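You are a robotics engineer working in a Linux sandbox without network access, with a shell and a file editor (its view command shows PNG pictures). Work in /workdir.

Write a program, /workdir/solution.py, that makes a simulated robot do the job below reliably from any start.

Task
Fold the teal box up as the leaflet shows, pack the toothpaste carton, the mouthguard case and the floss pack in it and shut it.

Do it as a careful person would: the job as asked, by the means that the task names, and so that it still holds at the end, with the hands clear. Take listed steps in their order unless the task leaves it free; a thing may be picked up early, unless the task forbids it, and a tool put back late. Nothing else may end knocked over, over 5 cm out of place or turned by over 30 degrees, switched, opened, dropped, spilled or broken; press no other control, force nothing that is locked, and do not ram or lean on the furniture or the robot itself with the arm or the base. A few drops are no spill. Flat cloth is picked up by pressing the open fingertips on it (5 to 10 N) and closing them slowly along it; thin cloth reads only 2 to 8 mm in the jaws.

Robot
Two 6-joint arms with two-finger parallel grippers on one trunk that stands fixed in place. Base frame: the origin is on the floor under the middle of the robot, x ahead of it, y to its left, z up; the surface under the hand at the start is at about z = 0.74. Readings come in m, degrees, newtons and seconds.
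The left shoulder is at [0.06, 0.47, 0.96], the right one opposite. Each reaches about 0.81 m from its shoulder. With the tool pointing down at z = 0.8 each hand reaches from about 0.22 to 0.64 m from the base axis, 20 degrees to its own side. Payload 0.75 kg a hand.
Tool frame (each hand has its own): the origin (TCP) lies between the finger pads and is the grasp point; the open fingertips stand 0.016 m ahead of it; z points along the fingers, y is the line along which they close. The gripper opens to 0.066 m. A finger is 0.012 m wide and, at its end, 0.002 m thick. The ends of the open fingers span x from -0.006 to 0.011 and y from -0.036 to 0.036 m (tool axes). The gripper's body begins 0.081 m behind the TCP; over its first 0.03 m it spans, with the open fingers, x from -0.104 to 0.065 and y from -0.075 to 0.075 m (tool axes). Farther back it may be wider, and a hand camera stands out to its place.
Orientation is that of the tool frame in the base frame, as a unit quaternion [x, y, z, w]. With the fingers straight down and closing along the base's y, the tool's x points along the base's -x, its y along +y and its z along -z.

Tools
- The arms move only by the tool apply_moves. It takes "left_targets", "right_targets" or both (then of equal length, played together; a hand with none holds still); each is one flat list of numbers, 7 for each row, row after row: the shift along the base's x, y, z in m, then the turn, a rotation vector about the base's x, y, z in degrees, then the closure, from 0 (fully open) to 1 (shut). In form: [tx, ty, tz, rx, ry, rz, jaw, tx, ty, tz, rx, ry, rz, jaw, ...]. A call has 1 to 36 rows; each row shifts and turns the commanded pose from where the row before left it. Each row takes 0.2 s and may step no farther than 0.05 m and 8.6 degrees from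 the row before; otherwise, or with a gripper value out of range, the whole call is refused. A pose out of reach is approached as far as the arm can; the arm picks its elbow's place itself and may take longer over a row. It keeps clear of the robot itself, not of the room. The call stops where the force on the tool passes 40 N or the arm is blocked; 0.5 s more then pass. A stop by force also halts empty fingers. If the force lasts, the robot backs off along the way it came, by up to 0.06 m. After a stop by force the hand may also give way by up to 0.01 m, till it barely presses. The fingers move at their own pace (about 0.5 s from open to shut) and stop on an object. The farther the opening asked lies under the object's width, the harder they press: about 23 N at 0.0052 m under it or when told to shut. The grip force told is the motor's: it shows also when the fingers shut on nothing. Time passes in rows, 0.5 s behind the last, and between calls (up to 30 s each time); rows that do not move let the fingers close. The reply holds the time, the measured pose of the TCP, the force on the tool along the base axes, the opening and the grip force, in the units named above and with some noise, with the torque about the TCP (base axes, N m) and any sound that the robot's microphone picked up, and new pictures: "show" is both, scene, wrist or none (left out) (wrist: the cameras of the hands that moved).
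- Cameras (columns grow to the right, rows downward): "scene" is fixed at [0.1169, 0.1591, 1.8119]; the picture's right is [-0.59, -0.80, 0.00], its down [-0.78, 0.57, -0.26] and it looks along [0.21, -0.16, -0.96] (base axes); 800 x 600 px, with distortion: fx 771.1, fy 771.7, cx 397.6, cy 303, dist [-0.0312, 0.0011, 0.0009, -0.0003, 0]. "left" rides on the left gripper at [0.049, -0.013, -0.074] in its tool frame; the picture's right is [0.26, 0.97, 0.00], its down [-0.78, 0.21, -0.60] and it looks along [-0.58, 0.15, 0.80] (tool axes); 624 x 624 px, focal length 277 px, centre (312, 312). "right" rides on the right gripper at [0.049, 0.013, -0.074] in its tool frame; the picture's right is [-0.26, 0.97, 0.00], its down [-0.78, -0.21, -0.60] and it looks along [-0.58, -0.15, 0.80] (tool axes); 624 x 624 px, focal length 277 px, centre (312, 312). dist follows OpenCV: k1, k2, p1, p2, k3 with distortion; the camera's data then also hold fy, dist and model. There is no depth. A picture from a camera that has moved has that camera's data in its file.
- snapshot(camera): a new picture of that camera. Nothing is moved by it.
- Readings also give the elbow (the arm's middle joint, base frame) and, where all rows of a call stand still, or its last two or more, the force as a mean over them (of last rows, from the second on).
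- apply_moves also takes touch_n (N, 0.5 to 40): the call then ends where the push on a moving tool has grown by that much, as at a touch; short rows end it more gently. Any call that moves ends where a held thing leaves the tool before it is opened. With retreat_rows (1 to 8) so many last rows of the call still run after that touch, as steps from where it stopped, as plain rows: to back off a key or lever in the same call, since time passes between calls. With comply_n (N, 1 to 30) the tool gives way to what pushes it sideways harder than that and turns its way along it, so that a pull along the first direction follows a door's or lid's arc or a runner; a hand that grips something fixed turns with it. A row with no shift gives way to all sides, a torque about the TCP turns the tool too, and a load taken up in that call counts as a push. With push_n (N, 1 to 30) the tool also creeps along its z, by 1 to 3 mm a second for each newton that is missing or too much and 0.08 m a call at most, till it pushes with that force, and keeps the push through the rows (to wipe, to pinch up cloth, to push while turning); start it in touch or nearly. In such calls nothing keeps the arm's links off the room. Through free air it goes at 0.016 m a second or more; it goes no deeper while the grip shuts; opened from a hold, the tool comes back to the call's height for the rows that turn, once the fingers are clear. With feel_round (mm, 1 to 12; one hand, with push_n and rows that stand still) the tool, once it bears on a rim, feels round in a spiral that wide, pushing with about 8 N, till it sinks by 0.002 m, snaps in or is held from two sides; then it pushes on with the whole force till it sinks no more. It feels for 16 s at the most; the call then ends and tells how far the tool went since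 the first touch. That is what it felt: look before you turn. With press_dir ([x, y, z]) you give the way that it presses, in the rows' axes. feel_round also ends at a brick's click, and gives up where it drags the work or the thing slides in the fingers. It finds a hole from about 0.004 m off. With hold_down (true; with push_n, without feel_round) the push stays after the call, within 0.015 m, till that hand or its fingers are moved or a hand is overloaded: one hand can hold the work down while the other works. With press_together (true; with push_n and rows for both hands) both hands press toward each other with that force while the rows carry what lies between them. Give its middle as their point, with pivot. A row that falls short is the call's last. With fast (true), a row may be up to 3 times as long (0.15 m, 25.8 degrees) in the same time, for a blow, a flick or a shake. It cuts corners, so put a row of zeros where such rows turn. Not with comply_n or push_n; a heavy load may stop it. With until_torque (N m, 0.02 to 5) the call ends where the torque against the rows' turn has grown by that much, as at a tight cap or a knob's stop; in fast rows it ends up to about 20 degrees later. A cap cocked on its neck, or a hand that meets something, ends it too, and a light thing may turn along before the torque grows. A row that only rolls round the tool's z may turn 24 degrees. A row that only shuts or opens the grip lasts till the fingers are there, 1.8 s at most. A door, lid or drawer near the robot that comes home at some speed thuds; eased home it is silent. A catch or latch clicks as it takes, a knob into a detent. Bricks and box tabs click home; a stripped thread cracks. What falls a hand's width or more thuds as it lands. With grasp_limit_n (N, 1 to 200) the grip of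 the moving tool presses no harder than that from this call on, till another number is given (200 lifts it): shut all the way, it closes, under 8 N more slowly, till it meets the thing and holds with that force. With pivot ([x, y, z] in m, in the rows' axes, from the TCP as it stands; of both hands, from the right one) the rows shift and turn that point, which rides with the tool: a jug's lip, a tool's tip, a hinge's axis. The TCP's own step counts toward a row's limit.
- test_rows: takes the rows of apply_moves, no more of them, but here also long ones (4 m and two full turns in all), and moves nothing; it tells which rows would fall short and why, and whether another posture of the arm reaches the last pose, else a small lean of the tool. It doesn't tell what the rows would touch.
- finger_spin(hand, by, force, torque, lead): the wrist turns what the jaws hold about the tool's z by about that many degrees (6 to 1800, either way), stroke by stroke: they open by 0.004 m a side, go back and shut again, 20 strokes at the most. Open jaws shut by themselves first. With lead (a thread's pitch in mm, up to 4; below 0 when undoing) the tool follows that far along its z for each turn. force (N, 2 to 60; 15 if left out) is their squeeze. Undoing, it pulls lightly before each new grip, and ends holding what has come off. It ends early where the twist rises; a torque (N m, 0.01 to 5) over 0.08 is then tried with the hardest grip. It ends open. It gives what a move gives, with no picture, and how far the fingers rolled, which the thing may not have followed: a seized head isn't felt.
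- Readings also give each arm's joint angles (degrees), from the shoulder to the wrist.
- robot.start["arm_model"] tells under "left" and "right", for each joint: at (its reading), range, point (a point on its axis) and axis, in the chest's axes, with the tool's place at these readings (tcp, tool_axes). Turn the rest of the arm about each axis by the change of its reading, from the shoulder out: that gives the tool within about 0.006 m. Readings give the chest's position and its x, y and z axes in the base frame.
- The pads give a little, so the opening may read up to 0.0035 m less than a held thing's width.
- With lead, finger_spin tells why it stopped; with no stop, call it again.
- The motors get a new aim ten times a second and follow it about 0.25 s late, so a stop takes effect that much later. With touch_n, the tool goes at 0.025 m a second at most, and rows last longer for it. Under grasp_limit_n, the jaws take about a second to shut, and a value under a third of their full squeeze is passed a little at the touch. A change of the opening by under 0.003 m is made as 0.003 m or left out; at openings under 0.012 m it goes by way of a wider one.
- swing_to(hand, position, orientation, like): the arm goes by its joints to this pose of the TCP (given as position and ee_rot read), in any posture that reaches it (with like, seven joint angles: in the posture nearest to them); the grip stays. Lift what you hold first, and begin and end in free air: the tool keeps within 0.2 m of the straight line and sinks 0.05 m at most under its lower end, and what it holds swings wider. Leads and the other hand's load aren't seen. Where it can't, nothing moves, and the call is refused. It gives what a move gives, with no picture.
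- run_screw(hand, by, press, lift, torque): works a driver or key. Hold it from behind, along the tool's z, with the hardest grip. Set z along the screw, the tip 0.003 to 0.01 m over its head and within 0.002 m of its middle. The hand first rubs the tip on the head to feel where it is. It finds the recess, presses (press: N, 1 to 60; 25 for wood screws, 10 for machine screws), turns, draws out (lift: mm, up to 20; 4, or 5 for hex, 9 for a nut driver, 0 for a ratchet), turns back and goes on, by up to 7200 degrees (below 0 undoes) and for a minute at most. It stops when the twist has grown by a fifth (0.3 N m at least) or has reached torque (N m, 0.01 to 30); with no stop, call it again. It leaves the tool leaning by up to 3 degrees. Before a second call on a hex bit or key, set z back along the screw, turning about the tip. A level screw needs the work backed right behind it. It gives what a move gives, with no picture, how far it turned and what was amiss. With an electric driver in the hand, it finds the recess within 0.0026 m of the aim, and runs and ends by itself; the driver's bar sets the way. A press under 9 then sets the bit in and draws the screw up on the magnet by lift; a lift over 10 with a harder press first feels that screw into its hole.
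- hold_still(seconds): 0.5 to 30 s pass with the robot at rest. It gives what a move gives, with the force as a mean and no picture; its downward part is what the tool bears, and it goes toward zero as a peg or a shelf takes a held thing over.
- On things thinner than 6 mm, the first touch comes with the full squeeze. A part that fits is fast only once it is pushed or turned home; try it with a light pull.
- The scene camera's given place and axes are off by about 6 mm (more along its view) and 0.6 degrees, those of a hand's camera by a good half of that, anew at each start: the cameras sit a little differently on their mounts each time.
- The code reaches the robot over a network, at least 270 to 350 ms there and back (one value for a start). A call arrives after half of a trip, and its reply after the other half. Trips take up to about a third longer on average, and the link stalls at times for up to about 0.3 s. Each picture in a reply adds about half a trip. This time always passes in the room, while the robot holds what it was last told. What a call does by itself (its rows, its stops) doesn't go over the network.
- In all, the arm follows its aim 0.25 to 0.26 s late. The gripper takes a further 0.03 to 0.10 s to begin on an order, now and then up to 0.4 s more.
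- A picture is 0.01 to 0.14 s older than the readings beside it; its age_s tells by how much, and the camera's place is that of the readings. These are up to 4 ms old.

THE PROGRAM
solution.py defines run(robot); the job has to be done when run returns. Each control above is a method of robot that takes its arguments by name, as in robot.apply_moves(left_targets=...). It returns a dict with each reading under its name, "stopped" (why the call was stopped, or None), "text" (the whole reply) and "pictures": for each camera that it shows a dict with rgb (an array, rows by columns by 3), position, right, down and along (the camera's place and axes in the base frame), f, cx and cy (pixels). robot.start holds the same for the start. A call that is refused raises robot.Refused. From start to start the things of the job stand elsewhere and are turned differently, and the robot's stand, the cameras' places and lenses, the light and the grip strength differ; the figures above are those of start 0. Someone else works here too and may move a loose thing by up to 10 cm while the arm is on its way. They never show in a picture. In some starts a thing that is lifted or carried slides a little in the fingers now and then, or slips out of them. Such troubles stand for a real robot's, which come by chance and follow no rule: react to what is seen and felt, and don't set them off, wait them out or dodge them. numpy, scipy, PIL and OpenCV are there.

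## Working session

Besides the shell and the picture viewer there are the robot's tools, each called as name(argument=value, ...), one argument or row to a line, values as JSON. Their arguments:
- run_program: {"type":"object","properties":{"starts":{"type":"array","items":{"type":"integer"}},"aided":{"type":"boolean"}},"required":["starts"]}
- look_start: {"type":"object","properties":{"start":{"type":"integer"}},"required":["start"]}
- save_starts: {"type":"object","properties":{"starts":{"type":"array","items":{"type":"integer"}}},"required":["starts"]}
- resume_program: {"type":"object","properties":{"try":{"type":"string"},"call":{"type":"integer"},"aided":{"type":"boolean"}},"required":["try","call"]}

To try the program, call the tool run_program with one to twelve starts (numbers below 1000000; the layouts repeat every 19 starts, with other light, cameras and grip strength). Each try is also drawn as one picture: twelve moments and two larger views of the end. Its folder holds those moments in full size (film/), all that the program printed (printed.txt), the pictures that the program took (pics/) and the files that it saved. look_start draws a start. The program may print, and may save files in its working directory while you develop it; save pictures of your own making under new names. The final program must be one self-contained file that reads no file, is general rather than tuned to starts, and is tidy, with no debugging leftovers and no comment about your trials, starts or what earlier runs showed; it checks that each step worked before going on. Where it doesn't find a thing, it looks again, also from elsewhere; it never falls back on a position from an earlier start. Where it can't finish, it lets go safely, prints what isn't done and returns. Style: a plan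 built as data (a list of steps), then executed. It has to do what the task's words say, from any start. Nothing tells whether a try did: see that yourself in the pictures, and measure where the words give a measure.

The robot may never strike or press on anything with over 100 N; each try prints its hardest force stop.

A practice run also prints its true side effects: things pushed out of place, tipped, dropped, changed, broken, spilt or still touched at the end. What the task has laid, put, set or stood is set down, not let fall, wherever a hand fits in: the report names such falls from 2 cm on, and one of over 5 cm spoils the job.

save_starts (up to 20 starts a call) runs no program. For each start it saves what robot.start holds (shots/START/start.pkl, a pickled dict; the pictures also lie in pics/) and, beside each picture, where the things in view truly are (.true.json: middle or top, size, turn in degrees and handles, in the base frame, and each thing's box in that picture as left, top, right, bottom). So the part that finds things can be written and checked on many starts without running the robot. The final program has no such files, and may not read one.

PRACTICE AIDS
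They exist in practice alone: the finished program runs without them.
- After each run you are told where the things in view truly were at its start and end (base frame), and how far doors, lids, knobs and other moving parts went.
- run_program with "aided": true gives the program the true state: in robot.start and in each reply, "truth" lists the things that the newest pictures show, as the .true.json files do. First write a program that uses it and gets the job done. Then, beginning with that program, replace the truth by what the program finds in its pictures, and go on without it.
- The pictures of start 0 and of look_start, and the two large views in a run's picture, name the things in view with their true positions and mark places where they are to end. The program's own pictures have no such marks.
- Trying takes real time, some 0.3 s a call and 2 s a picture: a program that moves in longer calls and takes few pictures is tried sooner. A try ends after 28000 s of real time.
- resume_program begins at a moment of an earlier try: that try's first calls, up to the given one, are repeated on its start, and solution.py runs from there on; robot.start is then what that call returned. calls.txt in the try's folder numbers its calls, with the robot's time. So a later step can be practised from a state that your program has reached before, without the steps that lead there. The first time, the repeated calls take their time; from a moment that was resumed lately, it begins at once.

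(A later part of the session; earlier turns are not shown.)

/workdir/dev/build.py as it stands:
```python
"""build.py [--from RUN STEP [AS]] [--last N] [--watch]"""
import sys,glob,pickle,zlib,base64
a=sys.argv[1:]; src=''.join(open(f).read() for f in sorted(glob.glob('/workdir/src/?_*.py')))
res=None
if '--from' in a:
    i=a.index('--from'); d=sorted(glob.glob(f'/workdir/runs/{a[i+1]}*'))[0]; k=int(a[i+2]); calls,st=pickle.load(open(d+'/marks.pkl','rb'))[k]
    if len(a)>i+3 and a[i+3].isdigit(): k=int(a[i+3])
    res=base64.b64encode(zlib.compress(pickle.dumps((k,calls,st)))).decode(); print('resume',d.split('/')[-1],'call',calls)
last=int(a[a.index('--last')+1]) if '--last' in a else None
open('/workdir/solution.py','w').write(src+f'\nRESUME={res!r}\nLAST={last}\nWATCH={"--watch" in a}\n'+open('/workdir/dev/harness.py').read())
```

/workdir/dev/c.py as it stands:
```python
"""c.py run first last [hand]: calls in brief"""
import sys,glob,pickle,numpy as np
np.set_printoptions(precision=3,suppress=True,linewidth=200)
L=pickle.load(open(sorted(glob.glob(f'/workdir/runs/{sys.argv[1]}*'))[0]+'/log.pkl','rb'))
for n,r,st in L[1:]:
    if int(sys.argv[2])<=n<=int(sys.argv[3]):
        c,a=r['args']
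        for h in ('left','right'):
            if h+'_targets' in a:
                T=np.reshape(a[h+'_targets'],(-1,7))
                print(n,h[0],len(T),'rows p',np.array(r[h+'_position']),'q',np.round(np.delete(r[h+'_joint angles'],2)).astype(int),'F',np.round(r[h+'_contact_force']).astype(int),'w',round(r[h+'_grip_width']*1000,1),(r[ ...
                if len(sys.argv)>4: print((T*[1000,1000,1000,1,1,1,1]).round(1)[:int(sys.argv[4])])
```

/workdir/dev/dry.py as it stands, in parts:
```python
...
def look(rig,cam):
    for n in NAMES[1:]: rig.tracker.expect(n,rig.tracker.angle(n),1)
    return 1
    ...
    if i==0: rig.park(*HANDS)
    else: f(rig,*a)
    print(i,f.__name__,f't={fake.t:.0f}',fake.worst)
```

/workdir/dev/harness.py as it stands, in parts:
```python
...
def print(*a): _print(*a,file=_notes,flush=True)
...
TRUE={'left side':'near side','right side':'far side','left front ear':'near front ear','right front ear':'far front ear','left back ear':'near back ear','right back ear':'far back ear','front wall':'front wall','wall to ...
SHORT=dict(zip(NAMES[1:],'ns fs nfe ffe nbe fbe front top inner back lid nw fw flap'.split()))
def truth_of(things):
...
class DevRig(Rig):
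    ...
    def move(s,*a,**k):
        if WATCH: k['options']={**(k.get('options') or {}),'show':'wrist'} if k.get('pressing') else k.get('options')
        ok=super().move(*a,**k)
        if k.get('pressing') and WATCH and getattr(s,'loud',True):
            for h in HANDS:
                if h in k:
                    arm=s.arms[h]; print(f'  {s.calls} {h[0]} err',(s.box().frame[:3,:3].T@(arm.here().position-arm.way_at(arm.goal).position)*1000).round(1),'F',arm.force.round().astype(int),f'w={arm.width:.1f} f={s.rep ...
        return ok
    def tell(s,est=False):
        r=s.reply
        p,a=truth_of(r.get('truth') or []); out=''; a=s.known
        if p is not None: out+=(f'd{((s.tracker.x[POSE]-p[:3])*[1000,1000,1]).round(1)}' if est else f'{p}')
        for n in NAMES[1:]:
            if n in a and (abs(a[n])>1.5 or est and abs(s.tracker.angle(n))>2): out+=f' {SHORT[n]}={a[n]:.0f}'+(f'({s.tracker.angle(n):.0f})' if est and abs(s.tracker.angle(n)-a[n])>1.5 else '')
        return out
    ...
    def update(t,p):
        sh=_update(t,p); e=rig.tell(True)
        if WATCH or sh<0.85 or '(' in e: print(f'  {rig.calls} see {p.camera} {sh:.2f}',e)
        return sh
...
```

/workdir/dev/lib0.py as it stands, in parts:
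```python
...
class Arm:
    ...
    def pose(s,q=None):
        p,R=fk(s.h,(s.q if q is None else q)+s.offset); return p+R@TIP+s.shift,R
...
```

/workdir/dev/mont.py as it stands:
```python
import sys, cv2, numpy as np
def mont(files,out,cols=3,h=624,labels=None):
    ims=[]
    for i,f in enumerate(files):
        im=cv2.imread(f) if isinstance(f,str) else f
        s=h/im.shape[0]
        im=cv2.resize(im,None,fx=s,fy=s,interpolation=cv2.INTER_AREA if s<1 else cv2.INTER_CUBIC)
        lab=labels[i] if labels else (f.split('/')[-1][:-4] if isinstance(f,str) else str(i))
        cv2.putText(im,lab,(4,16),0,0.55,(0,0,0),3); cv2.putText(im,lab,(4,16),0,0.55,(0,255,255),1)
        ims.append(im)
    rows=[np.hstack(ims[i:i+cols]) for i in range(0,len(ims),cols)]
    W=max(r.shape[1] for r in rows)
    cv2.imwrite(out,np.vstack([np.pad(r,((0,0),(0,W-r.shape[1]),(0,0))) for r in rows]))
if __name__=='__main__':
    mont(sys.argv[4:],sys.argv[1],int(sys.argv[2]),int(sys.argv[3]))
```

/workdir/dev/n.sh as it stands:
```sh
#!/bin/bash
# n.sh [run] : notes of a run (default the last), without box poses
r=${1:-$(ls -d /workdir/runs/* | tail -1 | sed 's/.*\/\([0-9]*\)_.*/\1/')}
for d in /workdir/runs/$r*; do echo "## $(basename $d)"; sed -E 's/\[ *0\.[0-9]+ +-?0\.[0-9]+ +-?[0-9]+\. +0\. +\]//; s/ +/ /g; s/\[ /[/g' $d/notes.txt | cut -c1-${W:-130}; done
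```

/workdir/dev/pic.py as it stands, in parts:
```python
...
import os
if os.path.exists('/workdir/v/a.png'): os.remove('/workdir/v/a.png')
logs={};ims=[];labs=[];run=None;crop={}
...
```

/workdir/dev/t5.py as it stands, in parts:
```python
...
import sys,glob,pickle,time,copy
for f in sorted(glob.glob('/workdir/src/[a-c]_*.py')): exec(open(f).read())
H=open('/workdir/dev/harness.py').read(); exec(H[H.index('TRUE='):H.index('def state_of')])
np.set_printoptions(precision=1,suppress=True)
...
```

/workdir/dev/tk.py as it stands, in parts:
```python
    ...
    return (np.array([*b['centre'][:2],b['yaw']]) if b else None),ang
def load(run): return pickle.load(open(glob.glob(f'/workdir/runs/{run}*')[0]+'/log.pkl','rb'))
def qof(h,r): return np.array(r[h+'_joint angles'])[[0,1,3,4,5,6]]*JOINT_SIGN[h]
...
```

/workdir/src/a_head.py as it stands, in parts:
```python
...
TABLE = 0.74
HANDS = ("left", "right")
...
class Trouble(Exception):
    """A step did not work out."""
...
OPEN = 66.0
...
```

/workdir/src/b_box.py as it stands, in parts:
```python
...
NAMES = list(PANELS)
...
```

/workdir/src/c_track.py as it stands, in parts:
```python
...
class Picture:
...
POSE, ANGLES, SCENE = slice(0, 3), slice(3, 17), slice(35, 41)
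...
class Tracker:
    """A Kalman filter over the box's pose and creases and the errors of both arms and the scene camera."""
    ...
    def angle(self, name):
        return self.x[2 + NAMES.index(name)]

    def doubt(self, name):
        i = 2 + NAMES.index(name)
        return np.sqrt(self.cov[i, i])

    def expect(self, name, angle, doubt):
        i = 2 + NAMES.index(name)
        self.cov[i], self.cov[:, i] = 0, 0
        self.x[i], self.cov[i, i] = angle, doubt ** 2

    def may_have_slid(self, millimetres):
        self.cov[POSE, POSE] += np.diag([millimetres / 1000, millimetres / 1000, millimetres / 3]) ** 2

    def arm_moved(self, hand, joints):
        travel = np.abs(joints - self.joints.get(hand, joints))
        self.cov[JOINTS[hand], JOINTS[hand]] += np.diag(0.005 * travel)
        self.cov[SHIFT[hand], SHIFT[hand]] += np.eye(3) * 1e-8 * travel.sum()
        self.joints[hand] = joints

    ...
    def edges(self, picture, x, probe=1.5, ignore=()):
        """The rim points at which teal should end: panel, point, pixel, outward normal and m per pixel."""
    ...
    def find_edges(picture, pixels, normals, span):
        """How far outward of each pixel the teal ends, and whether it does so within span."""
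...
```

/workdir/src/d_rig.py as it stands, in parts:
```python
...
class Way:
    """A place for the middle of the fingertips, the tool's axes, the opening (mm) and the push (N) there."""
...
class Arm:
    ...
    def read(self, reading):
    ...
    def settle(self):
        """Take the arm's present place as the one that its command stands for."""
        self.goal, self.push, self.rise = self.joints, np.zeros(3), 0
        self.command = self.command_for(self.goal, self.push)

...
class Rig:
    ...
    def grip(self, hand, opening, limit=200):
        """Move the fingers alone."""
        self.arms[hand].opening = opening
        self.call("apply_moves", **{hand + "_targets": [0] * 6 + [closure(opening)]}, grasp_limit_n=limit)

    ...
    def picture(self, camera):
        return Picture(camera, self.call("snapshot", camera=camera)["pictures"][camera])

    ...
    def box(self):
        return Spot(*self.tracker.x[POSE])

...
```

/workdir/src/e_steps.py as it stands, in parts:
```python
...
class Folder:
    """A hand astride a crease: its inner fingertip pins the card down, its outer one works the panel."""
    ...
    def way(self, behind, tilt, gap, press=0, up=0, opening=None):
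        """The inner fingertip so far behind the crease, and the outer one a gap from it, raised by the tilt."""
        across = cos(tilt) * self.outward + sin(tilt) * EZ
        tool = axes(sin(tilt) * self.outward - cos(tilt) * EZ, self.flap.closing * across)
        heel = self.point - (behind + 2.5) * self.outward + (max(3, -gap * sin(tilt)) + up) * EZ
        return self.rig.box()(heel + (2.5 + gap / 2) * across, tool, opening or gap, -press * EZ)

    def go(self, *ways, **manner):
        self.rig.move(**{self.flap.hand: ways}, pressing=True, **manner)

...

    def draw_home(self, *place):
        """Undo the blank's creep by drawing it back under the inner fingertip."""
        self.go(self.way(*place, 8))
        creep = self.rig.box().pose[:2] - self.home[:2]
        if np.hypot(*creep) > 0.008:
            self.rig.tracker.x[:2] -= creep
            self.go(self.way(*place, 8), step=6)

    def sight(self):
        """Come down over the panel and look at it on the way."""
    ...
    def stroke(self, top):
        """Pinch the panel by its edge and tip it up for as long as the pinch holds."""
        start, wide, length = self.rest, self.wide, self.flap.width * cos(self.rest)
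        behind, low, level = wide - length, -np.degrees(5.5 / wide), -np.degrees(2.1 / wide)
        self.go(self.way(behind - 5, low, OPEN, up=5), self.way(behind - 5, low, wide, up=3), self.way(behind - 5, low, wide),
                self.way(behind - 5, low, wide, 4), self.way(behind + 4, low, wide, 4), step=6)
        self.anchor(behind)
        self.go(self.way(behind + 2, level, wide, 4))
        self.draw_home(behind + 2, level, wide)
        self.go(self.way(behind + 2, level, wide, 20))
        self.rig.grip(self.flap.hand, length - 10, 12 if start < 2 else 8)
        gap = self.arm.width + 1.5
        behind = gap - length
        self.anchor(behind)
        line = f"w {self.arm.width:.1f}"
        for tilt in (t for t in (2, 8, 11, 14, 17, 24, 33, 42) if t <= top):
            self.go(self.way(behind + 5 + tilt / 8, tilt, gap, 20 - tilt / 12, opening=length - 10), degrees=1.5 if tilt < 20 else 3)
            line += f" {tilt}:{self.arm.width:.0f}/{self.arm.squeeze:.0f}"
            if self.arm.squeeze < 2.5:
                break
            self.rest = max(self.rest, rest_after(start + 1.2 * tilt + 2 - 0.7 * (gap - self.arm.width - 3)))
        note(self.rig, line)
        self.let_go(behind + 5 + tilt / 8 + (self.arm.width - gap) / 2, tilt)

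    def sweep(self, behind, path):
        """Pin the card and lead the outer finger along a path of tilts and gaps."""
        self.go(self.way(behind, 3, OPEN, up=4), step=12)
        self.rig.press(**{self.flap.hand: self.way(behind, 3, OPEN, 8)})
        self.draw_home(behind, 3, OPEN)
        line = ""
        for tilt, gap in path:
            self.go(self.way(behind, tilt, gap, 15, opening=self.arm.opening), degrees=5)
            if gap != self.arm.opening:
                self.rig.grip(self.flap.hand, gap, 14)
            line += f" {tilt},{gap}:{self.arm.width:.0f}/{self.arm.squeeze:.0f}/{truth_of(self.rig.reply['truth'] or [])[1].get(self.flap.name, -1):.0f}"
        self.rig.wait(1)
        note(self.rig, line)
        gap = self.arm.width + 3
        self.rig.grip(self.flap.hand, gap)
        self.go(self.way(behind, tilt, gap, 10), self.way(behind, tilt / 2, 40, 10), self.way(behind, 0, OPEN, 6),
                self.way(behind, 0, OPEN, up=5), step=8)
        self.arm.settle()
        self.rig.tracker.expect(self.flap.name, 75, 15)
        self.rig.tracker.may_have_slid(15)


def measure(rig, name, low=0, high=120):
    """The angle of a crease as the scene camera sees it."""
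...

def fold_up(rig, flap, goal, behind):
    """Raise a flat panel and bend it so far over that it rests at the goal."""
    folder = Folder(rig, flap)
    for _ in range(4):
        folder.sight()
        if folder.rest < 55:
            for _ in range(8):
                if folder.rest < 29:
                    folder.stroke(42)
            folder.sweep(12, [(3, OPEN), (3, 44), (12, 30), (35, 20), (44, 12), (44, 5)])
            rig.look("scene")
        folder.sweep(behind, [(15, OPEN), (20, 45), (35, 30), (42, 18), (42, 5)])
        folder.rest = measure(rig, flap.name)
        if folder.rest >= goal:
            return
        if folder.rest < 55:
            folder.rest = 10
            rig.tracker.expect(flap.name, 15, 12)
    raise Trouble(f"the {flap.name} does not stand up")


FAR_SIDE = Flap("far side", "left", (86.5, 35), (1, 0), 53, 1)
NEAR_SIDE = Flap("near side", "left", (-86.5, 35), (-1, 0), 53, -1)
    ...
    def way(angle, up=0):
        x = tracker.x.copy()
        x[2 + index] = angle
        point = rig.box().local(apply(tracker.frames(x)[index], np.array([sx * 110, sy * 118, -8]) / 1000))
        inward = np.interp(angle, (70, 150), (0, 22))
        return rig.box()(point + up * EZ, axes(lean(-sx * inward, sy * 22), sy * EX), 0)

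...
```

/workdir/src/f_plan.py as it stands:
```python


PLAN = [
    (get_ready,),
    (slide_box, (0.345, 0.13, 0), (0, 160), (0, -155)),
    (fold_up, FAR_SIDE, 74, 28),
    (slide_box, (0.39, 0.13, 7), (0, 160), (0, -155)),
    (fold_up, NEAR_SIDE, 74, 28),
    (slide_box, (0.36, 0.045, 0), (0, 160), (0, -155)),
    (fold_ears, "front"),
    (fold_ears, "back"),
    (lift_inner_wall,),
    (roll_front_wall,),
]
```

```bash
cd /workdir; python3 dev/c.py 032_start17 30 34 | cut -c1-110; python3 dev/c.py 032_start12 209 217 | cut -c1-110;  python3 dev/c.py 032_start12 10 25 | cut -c1-110; python3 dev/c.py 032_start0 123 127 | cut -c1-110; python3 dev/c.py 032_start12 6 8 | cut -c1-110
```

```text
30 l 6 rows p [0.428 0.169 0.758] q [ 38  43  83   2  57 -49] F [15 -9 -3] w 66.0 
31 l 1 rows p [0.426 0.169 0.757] q [ 39  42  86   0  54 -47] F [13 -8 -2] w 66.0 
32 l 1 rows p [0.426 0.169 0.757] q [ 39  42  86   0  54 -47] F [10 -6  3] w 66.0 
33 l 2 rows p [0.43  0.167 0.757] q [ 39  44  83   0  57 -47] F [-22  15  21] w 63.1 
34 l 2 rows p [0.429 0.167 0.757] q [ 39  44  82   0  58 -47] F [-2  0  3] w 64.6 stopped in row 2 (left hand)
209 l 1 rows p [0.274 0.156 0.764] q [ 55  29 111   1  43 -36] F [-7  9  3] w 66.0 
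210 l 2 rows p [0.273 0.158 0.759] q [ 55  30 111   1  43 -36] F [-5  8 18] w 65.3 
211 l 1 rows p [0.273 0.158 0.759] q [ 55  30 111   1  43 -36] F [-5  7 18] w 65.3 
212 l 1 rows p [0.273 0.158 0.759] q [ 55  30 111   1  43 -36] F [-7  8 26] w 65.3 
213 l 1 rows p [0.277 0.156 0.76 ] q [ 55  30 110   1  44 -36] F [-17  12  29] w 64.2 
214 l 1 rows p [0.281 0.156 0.759] q [ 54  31 109   2  44 -38] F [-9  5 28] w 56.7 
215 l 2 rows p [0.286 0.156 0.763] q [ 50  34 103  10  54 -47] F [-17  13  29] w 55.1 
216 l 1 rows p [0.287 0.156 0.763] q [ 50  34 103  10  54 -48] F [-12   6  28] w 54.9 
217 l 5 rows p [0.296 0.157 0.772] q [ 42  45  87  23  80 -59] F [ 2 -2 -4] w 55.6 stopped in row 5 (left hand
11 l 14 rows p [0.457 0.163 0.862] q [ 36  38  70   3  76 -57] F [-8  6  2] w 65.8 
13 l 4 rows p [0.457 0.161 0.784] q [ 38  46  72   0  67 -58] F [-2  1  5] w 65.8 
15 l 9 rows p [0.451 0.16  0.757] q [ 38  48  74   0  63 -58] F [ 15 -11  -1] w 66.0 
16 l 1 rows p [0.449 0.16  0.757] q [ 39  47  77  -2  60 -56] F [13 -8  0] w 65.8 
17 l 1 rows p [0.449 0.16  0.757] q [ 39  46  78  -2  59 -56] F [12 -8  5] w 65.8 
18 l 2 rows p [0.449 0.16  0.757] q [ 39  46  78  -2  58 -56] F [13 -7 18] w 65.8 
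19 l 1 rows p [0.449 0.16  0.757] q [ 39  46  78  -2  59 -56] F [-1  3 17] w 65.5 
20 l 3 rows p [0.448 0.16  0.759] q [ 40  44  82  -5  54 -53] F [ 16 -10  16] w 65.3 
21 l 4 rows p [0.446 0.16  0.763] q [ 42  41  87 -10  47 -48] F [16 -9 14] w 65.0 
22 l 2 rows p [0.444 0.16  0.764] q [ 43  40  90 -14  43 -44] F [15 -9 15] w 64.5 
23 l 2 rows p [0.442 0.159 0.766] q [ 44  38  93 -18  40 -40] F [15 -9 15] w 64.2 
24 l 2 rows p [0.441 0.159 0.767] q [ 45  37  96 -23  37 -35] F [14 -8 14] w 63.7 
25 l 3 rows p [0.431 0.159 0.767] q [ 48  36 102 -37  32 -19] F [ 4 -6 14] w 43.4 
123 l 4 rows p [0.255 0.149 0.765] q [ 58  28 113   3  41 -29] F [  8 -11  -7] w 66.0 
124 l 6 rows p [0.258 0.151 0.758] q [ 60  28 115  -5  37 -20] F [ 2 -1  9] w 65.9 
125 l 1 rows p [0.258 0.151 0.758] q [ 60  28 115  -5  37 -20] F [ 2  0 10] w 65.8 
126 l 1 rows p [0.258 0.151 0.758] q [ 60  28 115  -5  37 -20] F [ 2 -1 10] w 65.7 
127 l 2 rows p [0.26  0.15  0.758] q [ 60  28 114  -5  38 -22] F [-12  12  12] w 66.0 
6 l 3 rows p [0.308 0.312 0.759] q [ 26  19 136  24  25 -93] F [ 1  0 13] w 0.0 
6 r 3 rows p [ 0.268 -0.003  0.765] q [ 62  36 105  45  14 -61] F [ -6 -13  20] w 0.0 
7 l 2 rows p [0.308 0.312 0.758] q [ 26  19 136  24  25 -93] F [-2  1 24] w 0.0 
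7 r 2 rows p [ 0.268 -0.004  0.765] q [ 62  36 105  42  15 -59] F [ 4  9 -3] w 0.0 
8 l 11 rows p [0.346 0.289 0.785] q [ 27  18 127  17  31 -77] F [-2  1 -9] w 0.0 
8 r 11 rows p [ 0.345 -0.029  0.788] q [ 50  36  97  41  30 -73] F [ 6  8 -9] w 0.0 
```

```bash
cd /workdir; python3 dev/c.py 032_start12 177 204 | cut -c1-100 | sed 's/rows p//; s/  */ /g'
```

```text
177 l 9 [0.268 0.154 0.757] q [ 60 29 114 -10 38 -24] F [-14 12 17] w 66.0 
178 l 1 [0.269 0.154 0.757] q [ 58 29 113 -5 39 -28] F [-8 11 13] w 65.5 
179 l 1 [0.27 0.154 0.757] q [ 58 29 113 -5 39 -27] F [-7 7 17] w 65.5 
180 l 2 [0.27 0.154 0.757] q [ 58 29 113 -6 39 -27] F [-4 3 32] w 65.5 
181 l 1 [0.272 0.154 0.757] q [ 58 29 113 -6 39 -27] F [-4 8 33] w 61.4 
182 l 3 [0.272 0.154 0.759] q [ 56 30 110 0 43 -34] F [-12 9 31] w 61.1 
183 l 4 [0.274 0.155 0.762] q [ 53 31 107 7 48 -42] F [-12 10 30] w 60.8 
184 l 2 [0.275 0.155 0.763] q [ 52 32 105 9 52 -44] F [-14 12 29] w 60.6 
185 l 2 [0.276 0.155 0.765] q [ 50 33 104 12 54 -47] F [-14 9 29] w 60.3 
186 l 2 [0.278 0.156 0.766] q [ 49 34 102 14 58 -50] F [-13 9 28] w 60.1 
187 l 3 [0.286 0.158 0.766] q [ 46 38 97 18 65 -54] F [-5 4 17] w 44.5 
188 l 1 [0.285 0.157 0.766] q [ 46 38 97 18 65 -54] F [-4 3 17] w 46.0 
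189 l 4 [0.283 0.158 0.773] q [ 46 37 98 18 66 -54] F [ 5 -6 -8] w 47.3 
191 l 6 [0.264 0.154 0.764] q [ 58 28 113 -2 41 -31] F [ 6 -9 -7] w 65.5 
192 l 6 [0.268 0.154 0.757] q [ 60 29 114 -9 38 -24] F [-15 9 14] w 66.0 
193 l 1 [0.269 0.154 0.757] q [ 58 29 113 -5 39 -28] F [-8 9 11] w 65.3 
194 l 1 [0.269 0.154 0.757] q [ 58 29 113 -5 39 -28] F [-7 6 16] w 65.0 
195 l 2 [0.269 0.154 0.757] q [ 58 29 113 -5 39 -28] F [-6 4 32] w 65.0 
196 l 1 [0.271 0.154 0.757] q [ 58 29 113 -6 39 -28] F [-4 6 30] w 61.6 
197 l 3 [0.272 0.155 0.759] q [ 56 30 111 0 42 -34] F [-13 10 31] w 61.4 
198 l 4 [0.274 0.156 0.762] q [ 53 31 108 7 48 -42] F [-14 9 29] w 61.1 
199 l 2 [0.275 0.156 0.764] q [ 52 32 106 10 51 -46] F [-13 8 27] w 60.6 
200 l 2 [0.276 0.156 0.765] q [ 50 33 104 12 54 -48] F [-12 9 28] w 60.3 
201 l 2 [0.277 0.156 0.766] q [ 49 34 102 14 58 -50] F [-13 9 27] w 60.1 
202 l 3 [0.281 0.157 0.769] q [ 46 38 98 18 66 -54] F [-12 7 23] w 59.0 
203 l 3 [0.285 0.158 0.772] q [ 43 42 91 22 76 -58] F [-12 6 21] w 57.2 
204 l 3 [0.29 0.159 0.774] q [ 41 48 84 25 85 -60] F [-13 6 20] w 55.6 
```

```bash
cd /workdir; python3 - <<'E'
p='src/e_steps.py'; s=open(p).read()
s=s.replace('''    def draw_home(self, *place):
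        """Undo the blank's creep by drawing it back under the inner fingertip."""
        self.go(self.way(*place, 8))
        creep = self.rig.box().pose[:2] - self.home[:2]
        if np.hypot(*creep) > 0.008:
            self.rig.tracker.x[:2] -= creep
            self.go(self.way(*place, 8), step=6)
''','''    def draw_home(self, behind, tilt, gap):
        """Undo the blank's creep by drawing it back under the inner fingertip."""
        creep = self.rig.box().pose[:2] - self.home[:2]
        if np.hypot(*creep) > 0.01:
            self.go(self.way(behind, tilt, gap, 8))
            self.rig.tracker.x[:2] -= creep
            self.go(self.way(behind - 2, tilt, gap, 8), self.way(behind, tilt, gap, 8), step=6)
''')
s=s.replace('''        self.go(self.way(behind + 2, level, wide, 20))
        self.rig.grip(self.flap.hand, length - 10, 12 if start < 2 else 8)
''','''        pin, pinch = (20, 12) if start < 2 else (17, 8)
        self.go(self.way(behind + 2, level, wide, pin))
        self.rig.grip(self.flap.hand, length - 10, pinch)
''')
s=s.replace("gap, 20 - tilt / 12, opening","gap, pin - tilt / 12, opening")
s=s.replace('''    def sweep(self, behind, path):''','''    def raise_edge(self, enough, top):
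        """Stroke the panel until a stroke has begun from a high enough angle."""
        for _ in range(6):
            start = self.rest
            self.stroke(top)
            if start >= enough:
                return
        raise Trouble(f"the {self.flap.name} does not lift")

    def sweep(self, behind, path):''')
s=s.replace('''        self.go(self.way(behind, 3, OPEN, up=4), step=12)
''','''        self.rig.tracker.expect(self.flap.name, 75, 15)
        self.go(self.way(behind, 3, OPEN, up=4), step=12)
''')
s=s.replace('''                self.rig.grip(self.flap.hand, gap, 14)
''','''                self.rig.grip(self.flap.hand, gap, 14)
            if self.arm.width > max(gap + 8, 30):
                raise Trouble(f"the fingers jam on the {self.flap.name}")
''')
s=s.replace('''        self.arm.settle()
        self.rig.tracker.expect(self.flap.name, 75, 15)
''','''        self.arm.settle()
''')
a=s.index('def fold_up'); b=s.index('FAR_SIDE =')
s=s[:a]+'''def fold_up(rig, flap, goal, behind):
    """Raise a flat panel and bend it so far over that it rests at the goal."""
    if rig.tracker.doubt(flap.name) > 8 and measure(rig, flap.name) < 55:
        rig.tracker.expect(flap.name, 10, 12)
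    folder = Folder(rig, flap)
    if folder.rest >= goal:
        return
    folder.sight()
    if folder.rest < 55:
        folder.raise_edge(18, 42)
        folder.sweep(8, [(0, OPEN), (0, 44), (0, 26), (0, 7), (46, 7)])
        rig.look("scene")
    folder.sweep(behind, [(15, OPEN), (20, 45), (35, 30), (42, 18), (42, 5)])
    if measure(rig, flap.name) < goal:
        rig.tracker.expect(flap.name, rig.tracker.angle(flap.name), 10)
        raise Trouble(f"the {flap.name} does not stand up")


'''+s[b:]
s=s.replace('''    for _ in range(8):
        if folder.rest < 22:
            folder.stroke(33)
''','''    folder.raise_edge(10, 33)
''')
s+='''

def back_off(rig):
    """Take the load off the hands, loosen their hold and draw them back."""
    for hand, arm in rig.arms.items():
        here = arm.here()
        if here.position[2] < TABLE + 0.11:
            try:
                rig.move(**{hand: [here]})
                rig.grip(hand, min(OPEN, arm.width + 8) if arm.width > 1.5 else 0)
                rig.move(step=12, **{hand: [Way(here.position - 0.07 * here.rotation[:, 2], here.rotation)]})
            except Trouble:
                arm.settle()
    rig.tracker.may_have_slid(15)
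'''
open(p,'w').write(s)
p='dev/harness.py'; s=open(p).read()
s=s.replace('''            f(rig,*a)
''','''            for attempt in range(TRIES):
                try: f(rig,*a); break
                except Trouble as e:
                    print(' ',rig.calls,'TROUBLE',str(e)[:80],[t.name for t in traceback.extract_tb(e.__traceback__)][1:4],rig.tell())
                    if attempt==TRIES-1: return
                    back_off(rig)
''')
open(p,'w').write(s)
p='dev/build.py'; s=open(p).read()
s=s.replace("WATCH={\"--watch\" in a}","WATCH={\"--watch\" in a}\\nTRIES={1 if \"--once\" in a else 3}")
open(p,'w').write(s)
E
sed -i 's/(0.39, 0.13, 7)/(0.405, 0.13, 8)/' src/f_plan.py; python3 dev/dry.py | tail -7; python3 dev/build.py --from 032_start0 3 --last 8; python3 - <<'E'
import json,glob
for s in range(19):
    T={}
    for f in glob.glob(f'/workdir/shots/{s}/pics/*.true.json'):
        J=json.load(open(f))
        for t in J['things']: T[t['name']]=t
    print(s,*[(n[:2],*T[n]['centre'][:2],int(T[n]['yaw'])) if n in T else None for n in('toothpaste carton','mouthguard case','floss pack')])
E
```

```text
3 slide_box t=123 {}
4 fold_up t=212 {'l far side': (4.0, 54), 'l far back ear': (7.2, 57)}
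5 slide_box t=227 {}
6 fold_ears t=262 {'r plate': (7.5, 10)}
7 fold_ears t=297 {'l plate': (7.5, 10)}
8 lift_inner_wall t=348 {'r q2': (2.1, 28)}
9 roll_front_wall t=376 {'hands': (30.8, 15)}
resume 032_start0 call 100
0 ('to', 0.253, -0.136, -16) ('mo', 0.487, -0.256, 124) ('fl', 0.434, -0.159, -126)
1 ('to', 0.464, -0.172, -1) ('mo', 0.338, -0.139, -31) ('fl', 0.526, -0.018, 177)
2 ('to', 0.444, -0.095, -7) ('mo', 0.409, -0.198, 62) ('fl', 0.527, -0.234, -80)
3 ('to', 0.356, -0.007, -19) ('mo', 0.344, -0.103, -39) ('fl', 0.505, -0.03, 81)
4 ('to', 0.553, -0.021, 20) ('mo', 0.348, -0.224, -106) ('fl', 0.441, -0.207, -100)
5 ('to', 0.449, -0.31, 77) ('mo', 0.359, -0.168, -158) ('fl', 0.453, -0.063, -114)
6 ('to', 0.379, 0.002, 25) ('mo', 0.233, -0.108, -64) ('fl', 0.497, 0.052, -82)
7 ('to', 0.293, -0.041, -143) ('mo', 0.416, -0.15, 56) ('fl', 0.503, -0.056, 111)
8 ('to', 0.632, -0.104, 74) ('mo', 0.542, -0.115, -80) ('fl', 0.464, -0.17, -86)
9 ('to', 0.321, -0.029, -113) ('mo', 0.447, -0.091, -172) ('fl', 0.466, 0.067, -24)
10 ('to', 0.274, -0.094, -38) ('mo', 0.389, -0.179, -118) ('fl', 0.459, -0.059, 105)
11 ('to', 0.434, -0.107, 1) ('mo', 0.394, -0.281, -67) ('fl', 0.48, -0.013, -10)
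12 ('to', 0.318, -0.112, -42) ('mo', 0.308, -0.273, 175) ('fl', 0.458, -0.119, 171)
13 ('to', 0.364, -0.02, -157) ('mo', 0.397, -0.22, -10) ('fl', 0.503, -0.118, -171)
14 ('to', 0.314, -0.082, -24) ('mo', 0.494, -0.255, -143) ('fl', 0.492, -0.065, 40)
15 ('to', 0.272, -0.091, -45) ('mo', 0.534, -0.025, -107) ('fl', 0.491, -0.19, 154)
16 ('to', 0.513, -0.199, -40) ('mo', 0.384, -0.248, 115) ('fl', 0.347, -0.098, 156)
17 ('to', 0.227, -0.228, 95) ('mo', 0.385, -0.273, -102) ('fl', 0.417, -0.183, -33)
18 ('to', 0.373, -0.138, 19) ('mo', 0.444, -0.232, 106) ('fl', 0.516, -0.096, -11)
```

resume_program(
  try="032_start0",
  call=100,
  aided=true,
)

```text
start 0: the program ran to its end; ended at 434 s after 136 calls; force stops 0; side effects: wj kit lid is still touched; picture: runs/033_start0/film.png
truly, at the start (base frame, m): teal box middle [0.332, 0.114, 0.741], turned -10.0 degrees; toothpaste carton middle [0.253, -0.136, 0.753], turned -16.0 degrees; teal box inside top [0.332, 0.116, 0.743], turned -10.0 degrees; mouthguard case middle [0.487, -0.256, 0.752], turned 124.0 degrees; floss pack middle [0.434, -0.159, 0.75], turned -126.0 degrees; teal box back wall middle [0.35, 0.216, 0.741], turned to -0.0 degrees (shut 90.0, open 0.0); teal box front wall middle [0.313, 0.013, 0.741], turned to -0.0 degrees (shut 90.0, open 0.0); teal box left side middle [0.22, 0.134, 0.741], turned to -0.0 degrees (shut 90.0, open 0.0); teal box right side middle [0.443, 0.094, 0.741], turned to -0.0 degrees (shut 90.0, open 0.0); teal box wall top middle [0.308, -0.017, 0.741], turned to -0.0 degrees (shut 90.0, open 0.0); teal box left back ear middle [0.239, 0.235, 0.741], turned to 0.0 degrees (shut 90.0, open 0.0); teal box right back ear middle [0.461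, 0.195, 0.741], turned to 0.0 degrees (shut 90.0, open 0.0); teal box left front ear middle [0.202, 0.034, 0.741], turned to -0.0 degrees (shut 90.0, open 0.0); teal box right front ear middle [0.425, -0.007, 0.741], turned to -0.0 degrees (shut 90.0, open 0.0); teal box inner wall middle [0.303, -0.046, 0.741], turned to -0.0 degrees (shut 90.0, open 0.0); teal box lid middle [0.367, 0.313, 0.741], turned to 0.0 degrees (shut 90.0, open 0.0)
truly, at the end (base frame, m): teal box middle [0.361, 0.036, 0.742], turned 0.0 degrees; toothpaste carton middle [0.244, -0.151, 0.753], turned -29.0 degrees; teal box inside top [0.361, 0.038, 0.743], turned 0.0 degrees; mouthguard case middle [0.487, -0.256, 0.752], turned 124.0 degrees; floss pack middle [0.436, -0.185, 0.75], turned -107.0 degrees; teal box lid middle [0.36, 0.237, 0.741], turned to 0.0 degrees (shut 90.0, open 0.0); teal box right front ear middle [0.453, -0.066, 0.768], turned to -4.3 degrees (shut 90.0, open 0.0); teal box lid flap middle [0.36, 0.331, 0.741], turned to 0.0 degrees (shut 90.0, open 0.0); teal box right lid wing middle [0.463, 0.241, 0.742], turned to 0.1 degrees (shut 90.0, open 0.0); teal box left lid wing middle [0.258, 0.24, 0.742], turned to 0.2 degrees (shut 90.0, open 0.0); teal box back wall middle [0.361, 0.139, 0.741], turned to -0.0 degrees (shut 90.0, open 0.0); teal box right side middle [0.45, 0.036, 0.768], turned to 84.4 degrees (shut 90.0, open 0.0); teal box right back ear middle [0.452, 0.139, 0.768], turned to -4.5 degrees (shut 90.0, open 0.0); teal box left back ear middle [0.268, 0.138, 0.768], turned to -9.4 degrees (shut 90.0, open 0.0); teal box front wall middle [0.361, -0.067, 0.742], turned to 0.0 degrees (shut 90.0, open 0.0); teal box wall top middle [0.361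, -0.097, 0.742], turned to -0.0 degrees (shut 90.0, open 0.0)
truly, parts that move: teal box back wall turns from 90 (shut) to 0 (open) degrees: -0 at the start, -0 to 0.1 on the way, -0 at the end; teal box front wall turns from 90 (shut) to 0 (open) degrees: -0 at the start, -0.1 to 0.1 on the way, 0 at the end; teal box left side turns from 90 (shut) to 0 (open) degrees: -0 at the start, -0 to 147.2 on the way, 86.5 at the end; teal box right side turns from 90 (shut) to 0 (open) degrees: -0 at the start, -0 to 144.6 on the way, 84.4 at the end; teal box wall top turns from 90 (shut) to 0 (open) degrees: -0 at the start, -0.1 to -0 on the way, -0 at the end; teal box left back ear turns from 90 (shut) to 0 (open) degrees: 0 at the start, -25.4 to 0 on the way, -9.4 at the end; teal box right back ear turns from 90 (shut) to 0 (open) degrees: 0 at the start, -18.3 to 0 on the way, -4.5 at the end; teal box left front ear turns from 90 (shut) to 0 (open) degrees: -0 at the start, -25.1 to -0 on the way, -9.3 at the end
```

```bash
cd /workdir; W=150 dev/n.sh
```

```text
## 033_start0
== 3 slide_box call 100 t=183.8
 103 press -0.5/20 -0.3/15 ffe=-4 fbe=-4
 106 see scene 0.99 d[8.3 10.2 -0.2] ffe=-4(0) fbe=-4(0)
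== 4 fold_up call 106 t=None
 108 see left 0.99 d[7.9 10.2 -0.2] fs=85 ffe=-4(0) fbe=-4(0)
 110 see left 0.98 d[7.6 10. -0.1] fs=85 ffe=-4(0) fbe=-4(0)
 120 w 64.1 2:64/11 8:64/11 11:63/11 14:63/11 17:62/10 24:47/0 ns=10 fs=85 ffe=-4 fbe=-4
 123 see scene 0.99 d[8. 9.6 -0.6] ns=10(8) fs=85 ffe=-4(-0) fbe=-4(-0)
 124 rest 8 ns=10 fs=85 ffe=-4 fbe=-4
 136 w 61.9 2:62/7 8:61/7 11:61/6 14:60/7 17:60/7 24:59/7 33:56/7 42:49/7 ns=52 fs=85 ffe=-4 fbe=-4
 139 see scene 0.98 d[8. 10.2 -0.9] ns=25 fs=85 ffe=-4(-0) fbe=-4(-0)
 140 rest 27 ns=25 fs=85 ffe=-4 fbe=-4
 152 w 61.9 2:61/6 8:60/6 11:59/6 14:58/6 17:57/6 24:53/6 33:47/5 42:38/3 ns=82 fs=84 ffe=-4 fbe=-4
 155 see scene 0.99 d[8.2 10. -0.1] ns=42(33) fs=84 ffe=-4(-0) fbe=-4(-0)
 156 rest 33 ns=42 fs=84 ffe=-4 fbe=-4
 158 press -0.5/17 ns=42 fs=84 ffe=-4 fbe=-4
 169 0,66.0:66/0/42 0,44:45/0/42 0,26:27/2/64 0,7:9/4/83 46,7:6/0/128 ns=128 fs=84 ffe=-4 fbe=-4
 172 see scene 0.99 d[7.7 10.4 -0.3] ns=73(75) fs=84 ffe=-4(-0) fbe=-4(-0)
 174 press -0.3/16 ns=73 fs=84 ffe=-4 fbe=-4
 184 15,66.0:65/0/73 20,45:44/0/89 35,30:29/0/116 42,18:17/4/136 42,5:11/10/146 ns=147 fs=84 nfe=-25 ffe=-4 nbe=-25 fbe=-4
 188 see scene 0.99 d[8.4 10.5 -0.4] ns=87(75) fs=84 nfe=-9(0) ffe=-4(-0) nbe=-9(-0) fbe=-4(-0)
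 188 measured near side 84.0 ns=87 fs=84 nfe=-9 ffe=-4 nbe=-9 fbe=-4
== 5 slide_box call 188 t=None
 191 press -0.3/20 -0.7/16 ns=87 fs=84 nfe=-9 ffe=-4 nbe=-9 fbe=-4
 194 see scene 0.74 d[7.5 10.3 -0.1] ns=87 fs=84 nfe=-9(0) ffe=-4(-0) nbe=-9(-0) fbe=-4(-0)
 197 press -0.4/12 -0.6/20 ns=87 fs=84 nfe=-9 ffe=-4 nbe=-9 fbe=-4
 200 see scene 0.74 d[7.3 9.7 0.1] ns=87 fs=84 nfe=-9(0) ffe=-4(-0) nbe=-9(-0) fbe=-4(-0)
== 6 fold_ears call 200 t=None
 202 see left 0.81 d[7.1 9.5 0.1] ns=86 fs=84 nfe=-9(0) ffe=-4(-0) nbe=-9(-0) fbe=-4(-0)
 204 press -1.2/24 ns=86 fs=84 nfe=-9 ffe=-4 nbe=-9 fbe=-4
 206 see right 0.51 d[5.1 11.5 0.1] ns=86 fs=84 nfe=-9(0) ffe=-4(-0) nbe=-9(-0) fbe=-4(-0)
 208 see right 0.36 d[4.1 11.5 0.1] ns=86 fs=84 nfe=-9(0) ffe=-4(-0) nbe=-9(-0) fbe=-4(-0)
 208 TROUBLE the far front ear is not in sight ['fold_ears', 'push_ear'] ns=86 fs=84 nfe=-9 ffe=-4 nbe=-9 fbe=-4
 216 see left 0.82 d[6.4 9.3 -0.3] ns=86 fs=84 nfe=-9(0) ffe=-4(-0) nbe=-9(-0) fbe=-4(-0)
 218 press -0.7/25 ns=86 fs=84 nfe=-9 ffe=-4 nbe=-9 fbe=-4
 220 see right 0.59 d[5.4 11.3 -0.3] ns=86 fs=84 nfe=-9(0) ffe=-4(-0) nbe=-9(-0) fbe=-4(-0)
 222 see right 0.33 d[5.4 11.3 -0.3] ns=86 fs=84 nfe=-9(0) ffe=-4(-0) nbe=-9(-0) fbe=-4(-0)
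 222 TROUBLE the far front ear is not in sight ['fold_ears', 'push_ear'] ns=86 fs=84 nfe=-9 ffe=-4 nbe=-9 fbe=-4
 230 see left 0.82 d[6. 9.7 -0.4] ns=86 fs=84 nfe=-9(0) ffe=-4(-0) nbe=-9(-0) fbe=-4(-0)
 232 press -1.1/20 ns=86 fs=84 nfe=-9 ffe=-4 nbe=-9 fbe=-4
 234 see right 0.45 d[6. 9.7 -0.4] ns=86 fs=84 nfe=-9(0) ffe=-4(-0) nbe=-9(-0) fbe=-4(-0)
 236 see right 0.26 d[6. 9.7 -0.4] ns=86 fs=84 nfe=-9(0) ffe=-4(-0) nbe=-9(-0) fbe=-4(-0)
 236 TROUBLE the far front ear is not in sight ['fold_ears', 'push_ear'] ns=86 fs=84 nfe=-9 ffe=-4 nbe=-9 fbe=-4
```

```bash
cd /workdir; cat dev/tk.py; cat > dev/ov.py <<'E'
"""ov.py run calls [name=angle:doubt ...]: redo the update of a logged picture, draw the model's edges (red missed, green found)"""
import sys,glob,pickle,copy
for f in sorted(glob.glob('/workdir/src/[a-c]_*.py')): exec(open(f).read())
sys.path.insert(0,'/workdir/dev')
from mont import mont
np.set_printoptions(precision=1,suppress=True,linewidth=200)
SH=dict(zip('ns fs nfe ffe nbe fbe front top inner back lid nw fw flap'.split(),NAMES[1:]))
L={e[0]:e for e in pickle.load(open(sorted(glob.glob(f'/workdir/runs/{sys.argv[1]}*'))[0]+'/log.pkl','rb'))}
ims=[];t=None
for n in map(int,sys.argv[2].split(',')):
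    _,r,st=L[n]
    if t is None or '--fresh' in sys.argv:
        t=Tracker(); t.__dict__.update(copy.deepcopy(st['tracker']))
        for a in sys.argv[3:]:
            if '=' in a: k,v=a.split('='); t.expect(SH[k],*map(float,v.split(':')))
    for h in HANDS: t.arm_moved(h,st['tracker']['joints'][h])
    cam=r['args'][1]['camera']; p=Picture(cam,r['pictures'][cam]); sh=t.update(p)
    print(n,cam,round(sh,2),t.x[:3]*[1000,1000,1],t.x[ANGLES])
    im=p.rgb[...,::-1].copy(); pan,_,px,nr,_=t.edges(p,t.x); ok=t.find_edges(p,px,nr,2)[1]
    for q,o in zip(px,ok): cv2.circle(im,tuple(int(round(v)) for v in q),1,(0,255,0) if o else (0,0,255),-1)
    ims.append(im)
mont(ims,'/workdir/v/a.png',2,624,sys.argv[2].split(','))
E
python3 dev/ov.py 033 200,202,206,208 nfe=-6:4 ffe=-6:4 nbe=-6:4 fbe=-6:4 ns=84:3 fs=85:3
```

```text
import sys,glob,pickle,time,copy
for f in ('a_head','b_box','c_track'): exec(open(f'/workdir/src/{f}.py').read())
np.set_printoptions(precision=4, suppress=True, linewidth=200)
TRUE={'left side':'near side','right side':'far side','left front ear':'near front ear','right front ear':'far front ear','left back ear':'near back ear','right back ear':'far back ear','front wall':'front wall','wall top':'wall top','inner wall':'inner wall','back wall':'back wall','lid':'lid','left lid wing':'near wing','right lid wing':'far wing','lid flap':'flap'}
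def truth_of(things):
    T={t['name']:t for t in things}
    ang={TRUE[n[9:]]:t['now'] for n,t in T.items() if n[9:] in TRUE}
    b=T.get('teal box')
    return (np.array([*b['centre'][:2],b['yaw']]) if b else None),ang
def load(run): return pickle.load(open(glob.glob(f'/workdir/runs/{run}*')[0]+'/log.pkl','rb'))
def qof(h,r): return np.array(r[h+'_joint angles'])[[0,1,3,4,5,6]]*JOINT_SIGN[h]
def overlay(t,pic,s=1,x=None):
    x=t.x if x is None else x
    im=cv2.resize(pic.rgb[...,::-1].copy(),None,fx=s,fy=s,interpolation=cv2.INTER_CUBIC)
    panels,_,px,n,_=t.edges(pic,x); f,ok=t.find_edges(pic,px,n,2)
    for p,o in zip(px,ok): cv2.circle(im,tuple(np.int32(((p+0.5)*s-0.5)*16)),16 if s<2 else 24,(0,255,255) if o else (0,0,255),-1,cv2.LINE_AA,4)
    return im
200 scene 0.7 [363.3  49.7   0.1] [86.1 85.7 -6.  -4.3 -8.2 -4.8 -0.1  0.   0.1 -0.1 -0.2  0.1 -0.1 -0.3]
202 left 0.96 [363.1  49.5   0.1] [86.3 85.6 -6.1 -4.4 -9.3 -4.9 -0.1  0.1  0.1 -0.1 -0.2  0.1 -0.1 -0.4]
206 right 0.72 [361.5  48.5  -0.1] [86.4 85.4 -6.1 -3.9 -9.7 -4.8 -0.1  0.1  0.1 -0.1 -0.1  0.1 -0.1 -0.4]
208 right 0.47 [361.5  48.5  -0.1] [86.4 85.4 -6.1 -3.9 -9.7 -4.8 -0.1  0.1  0.1 -0.1 -0.1  0.1 -0.1 -0.4]
```

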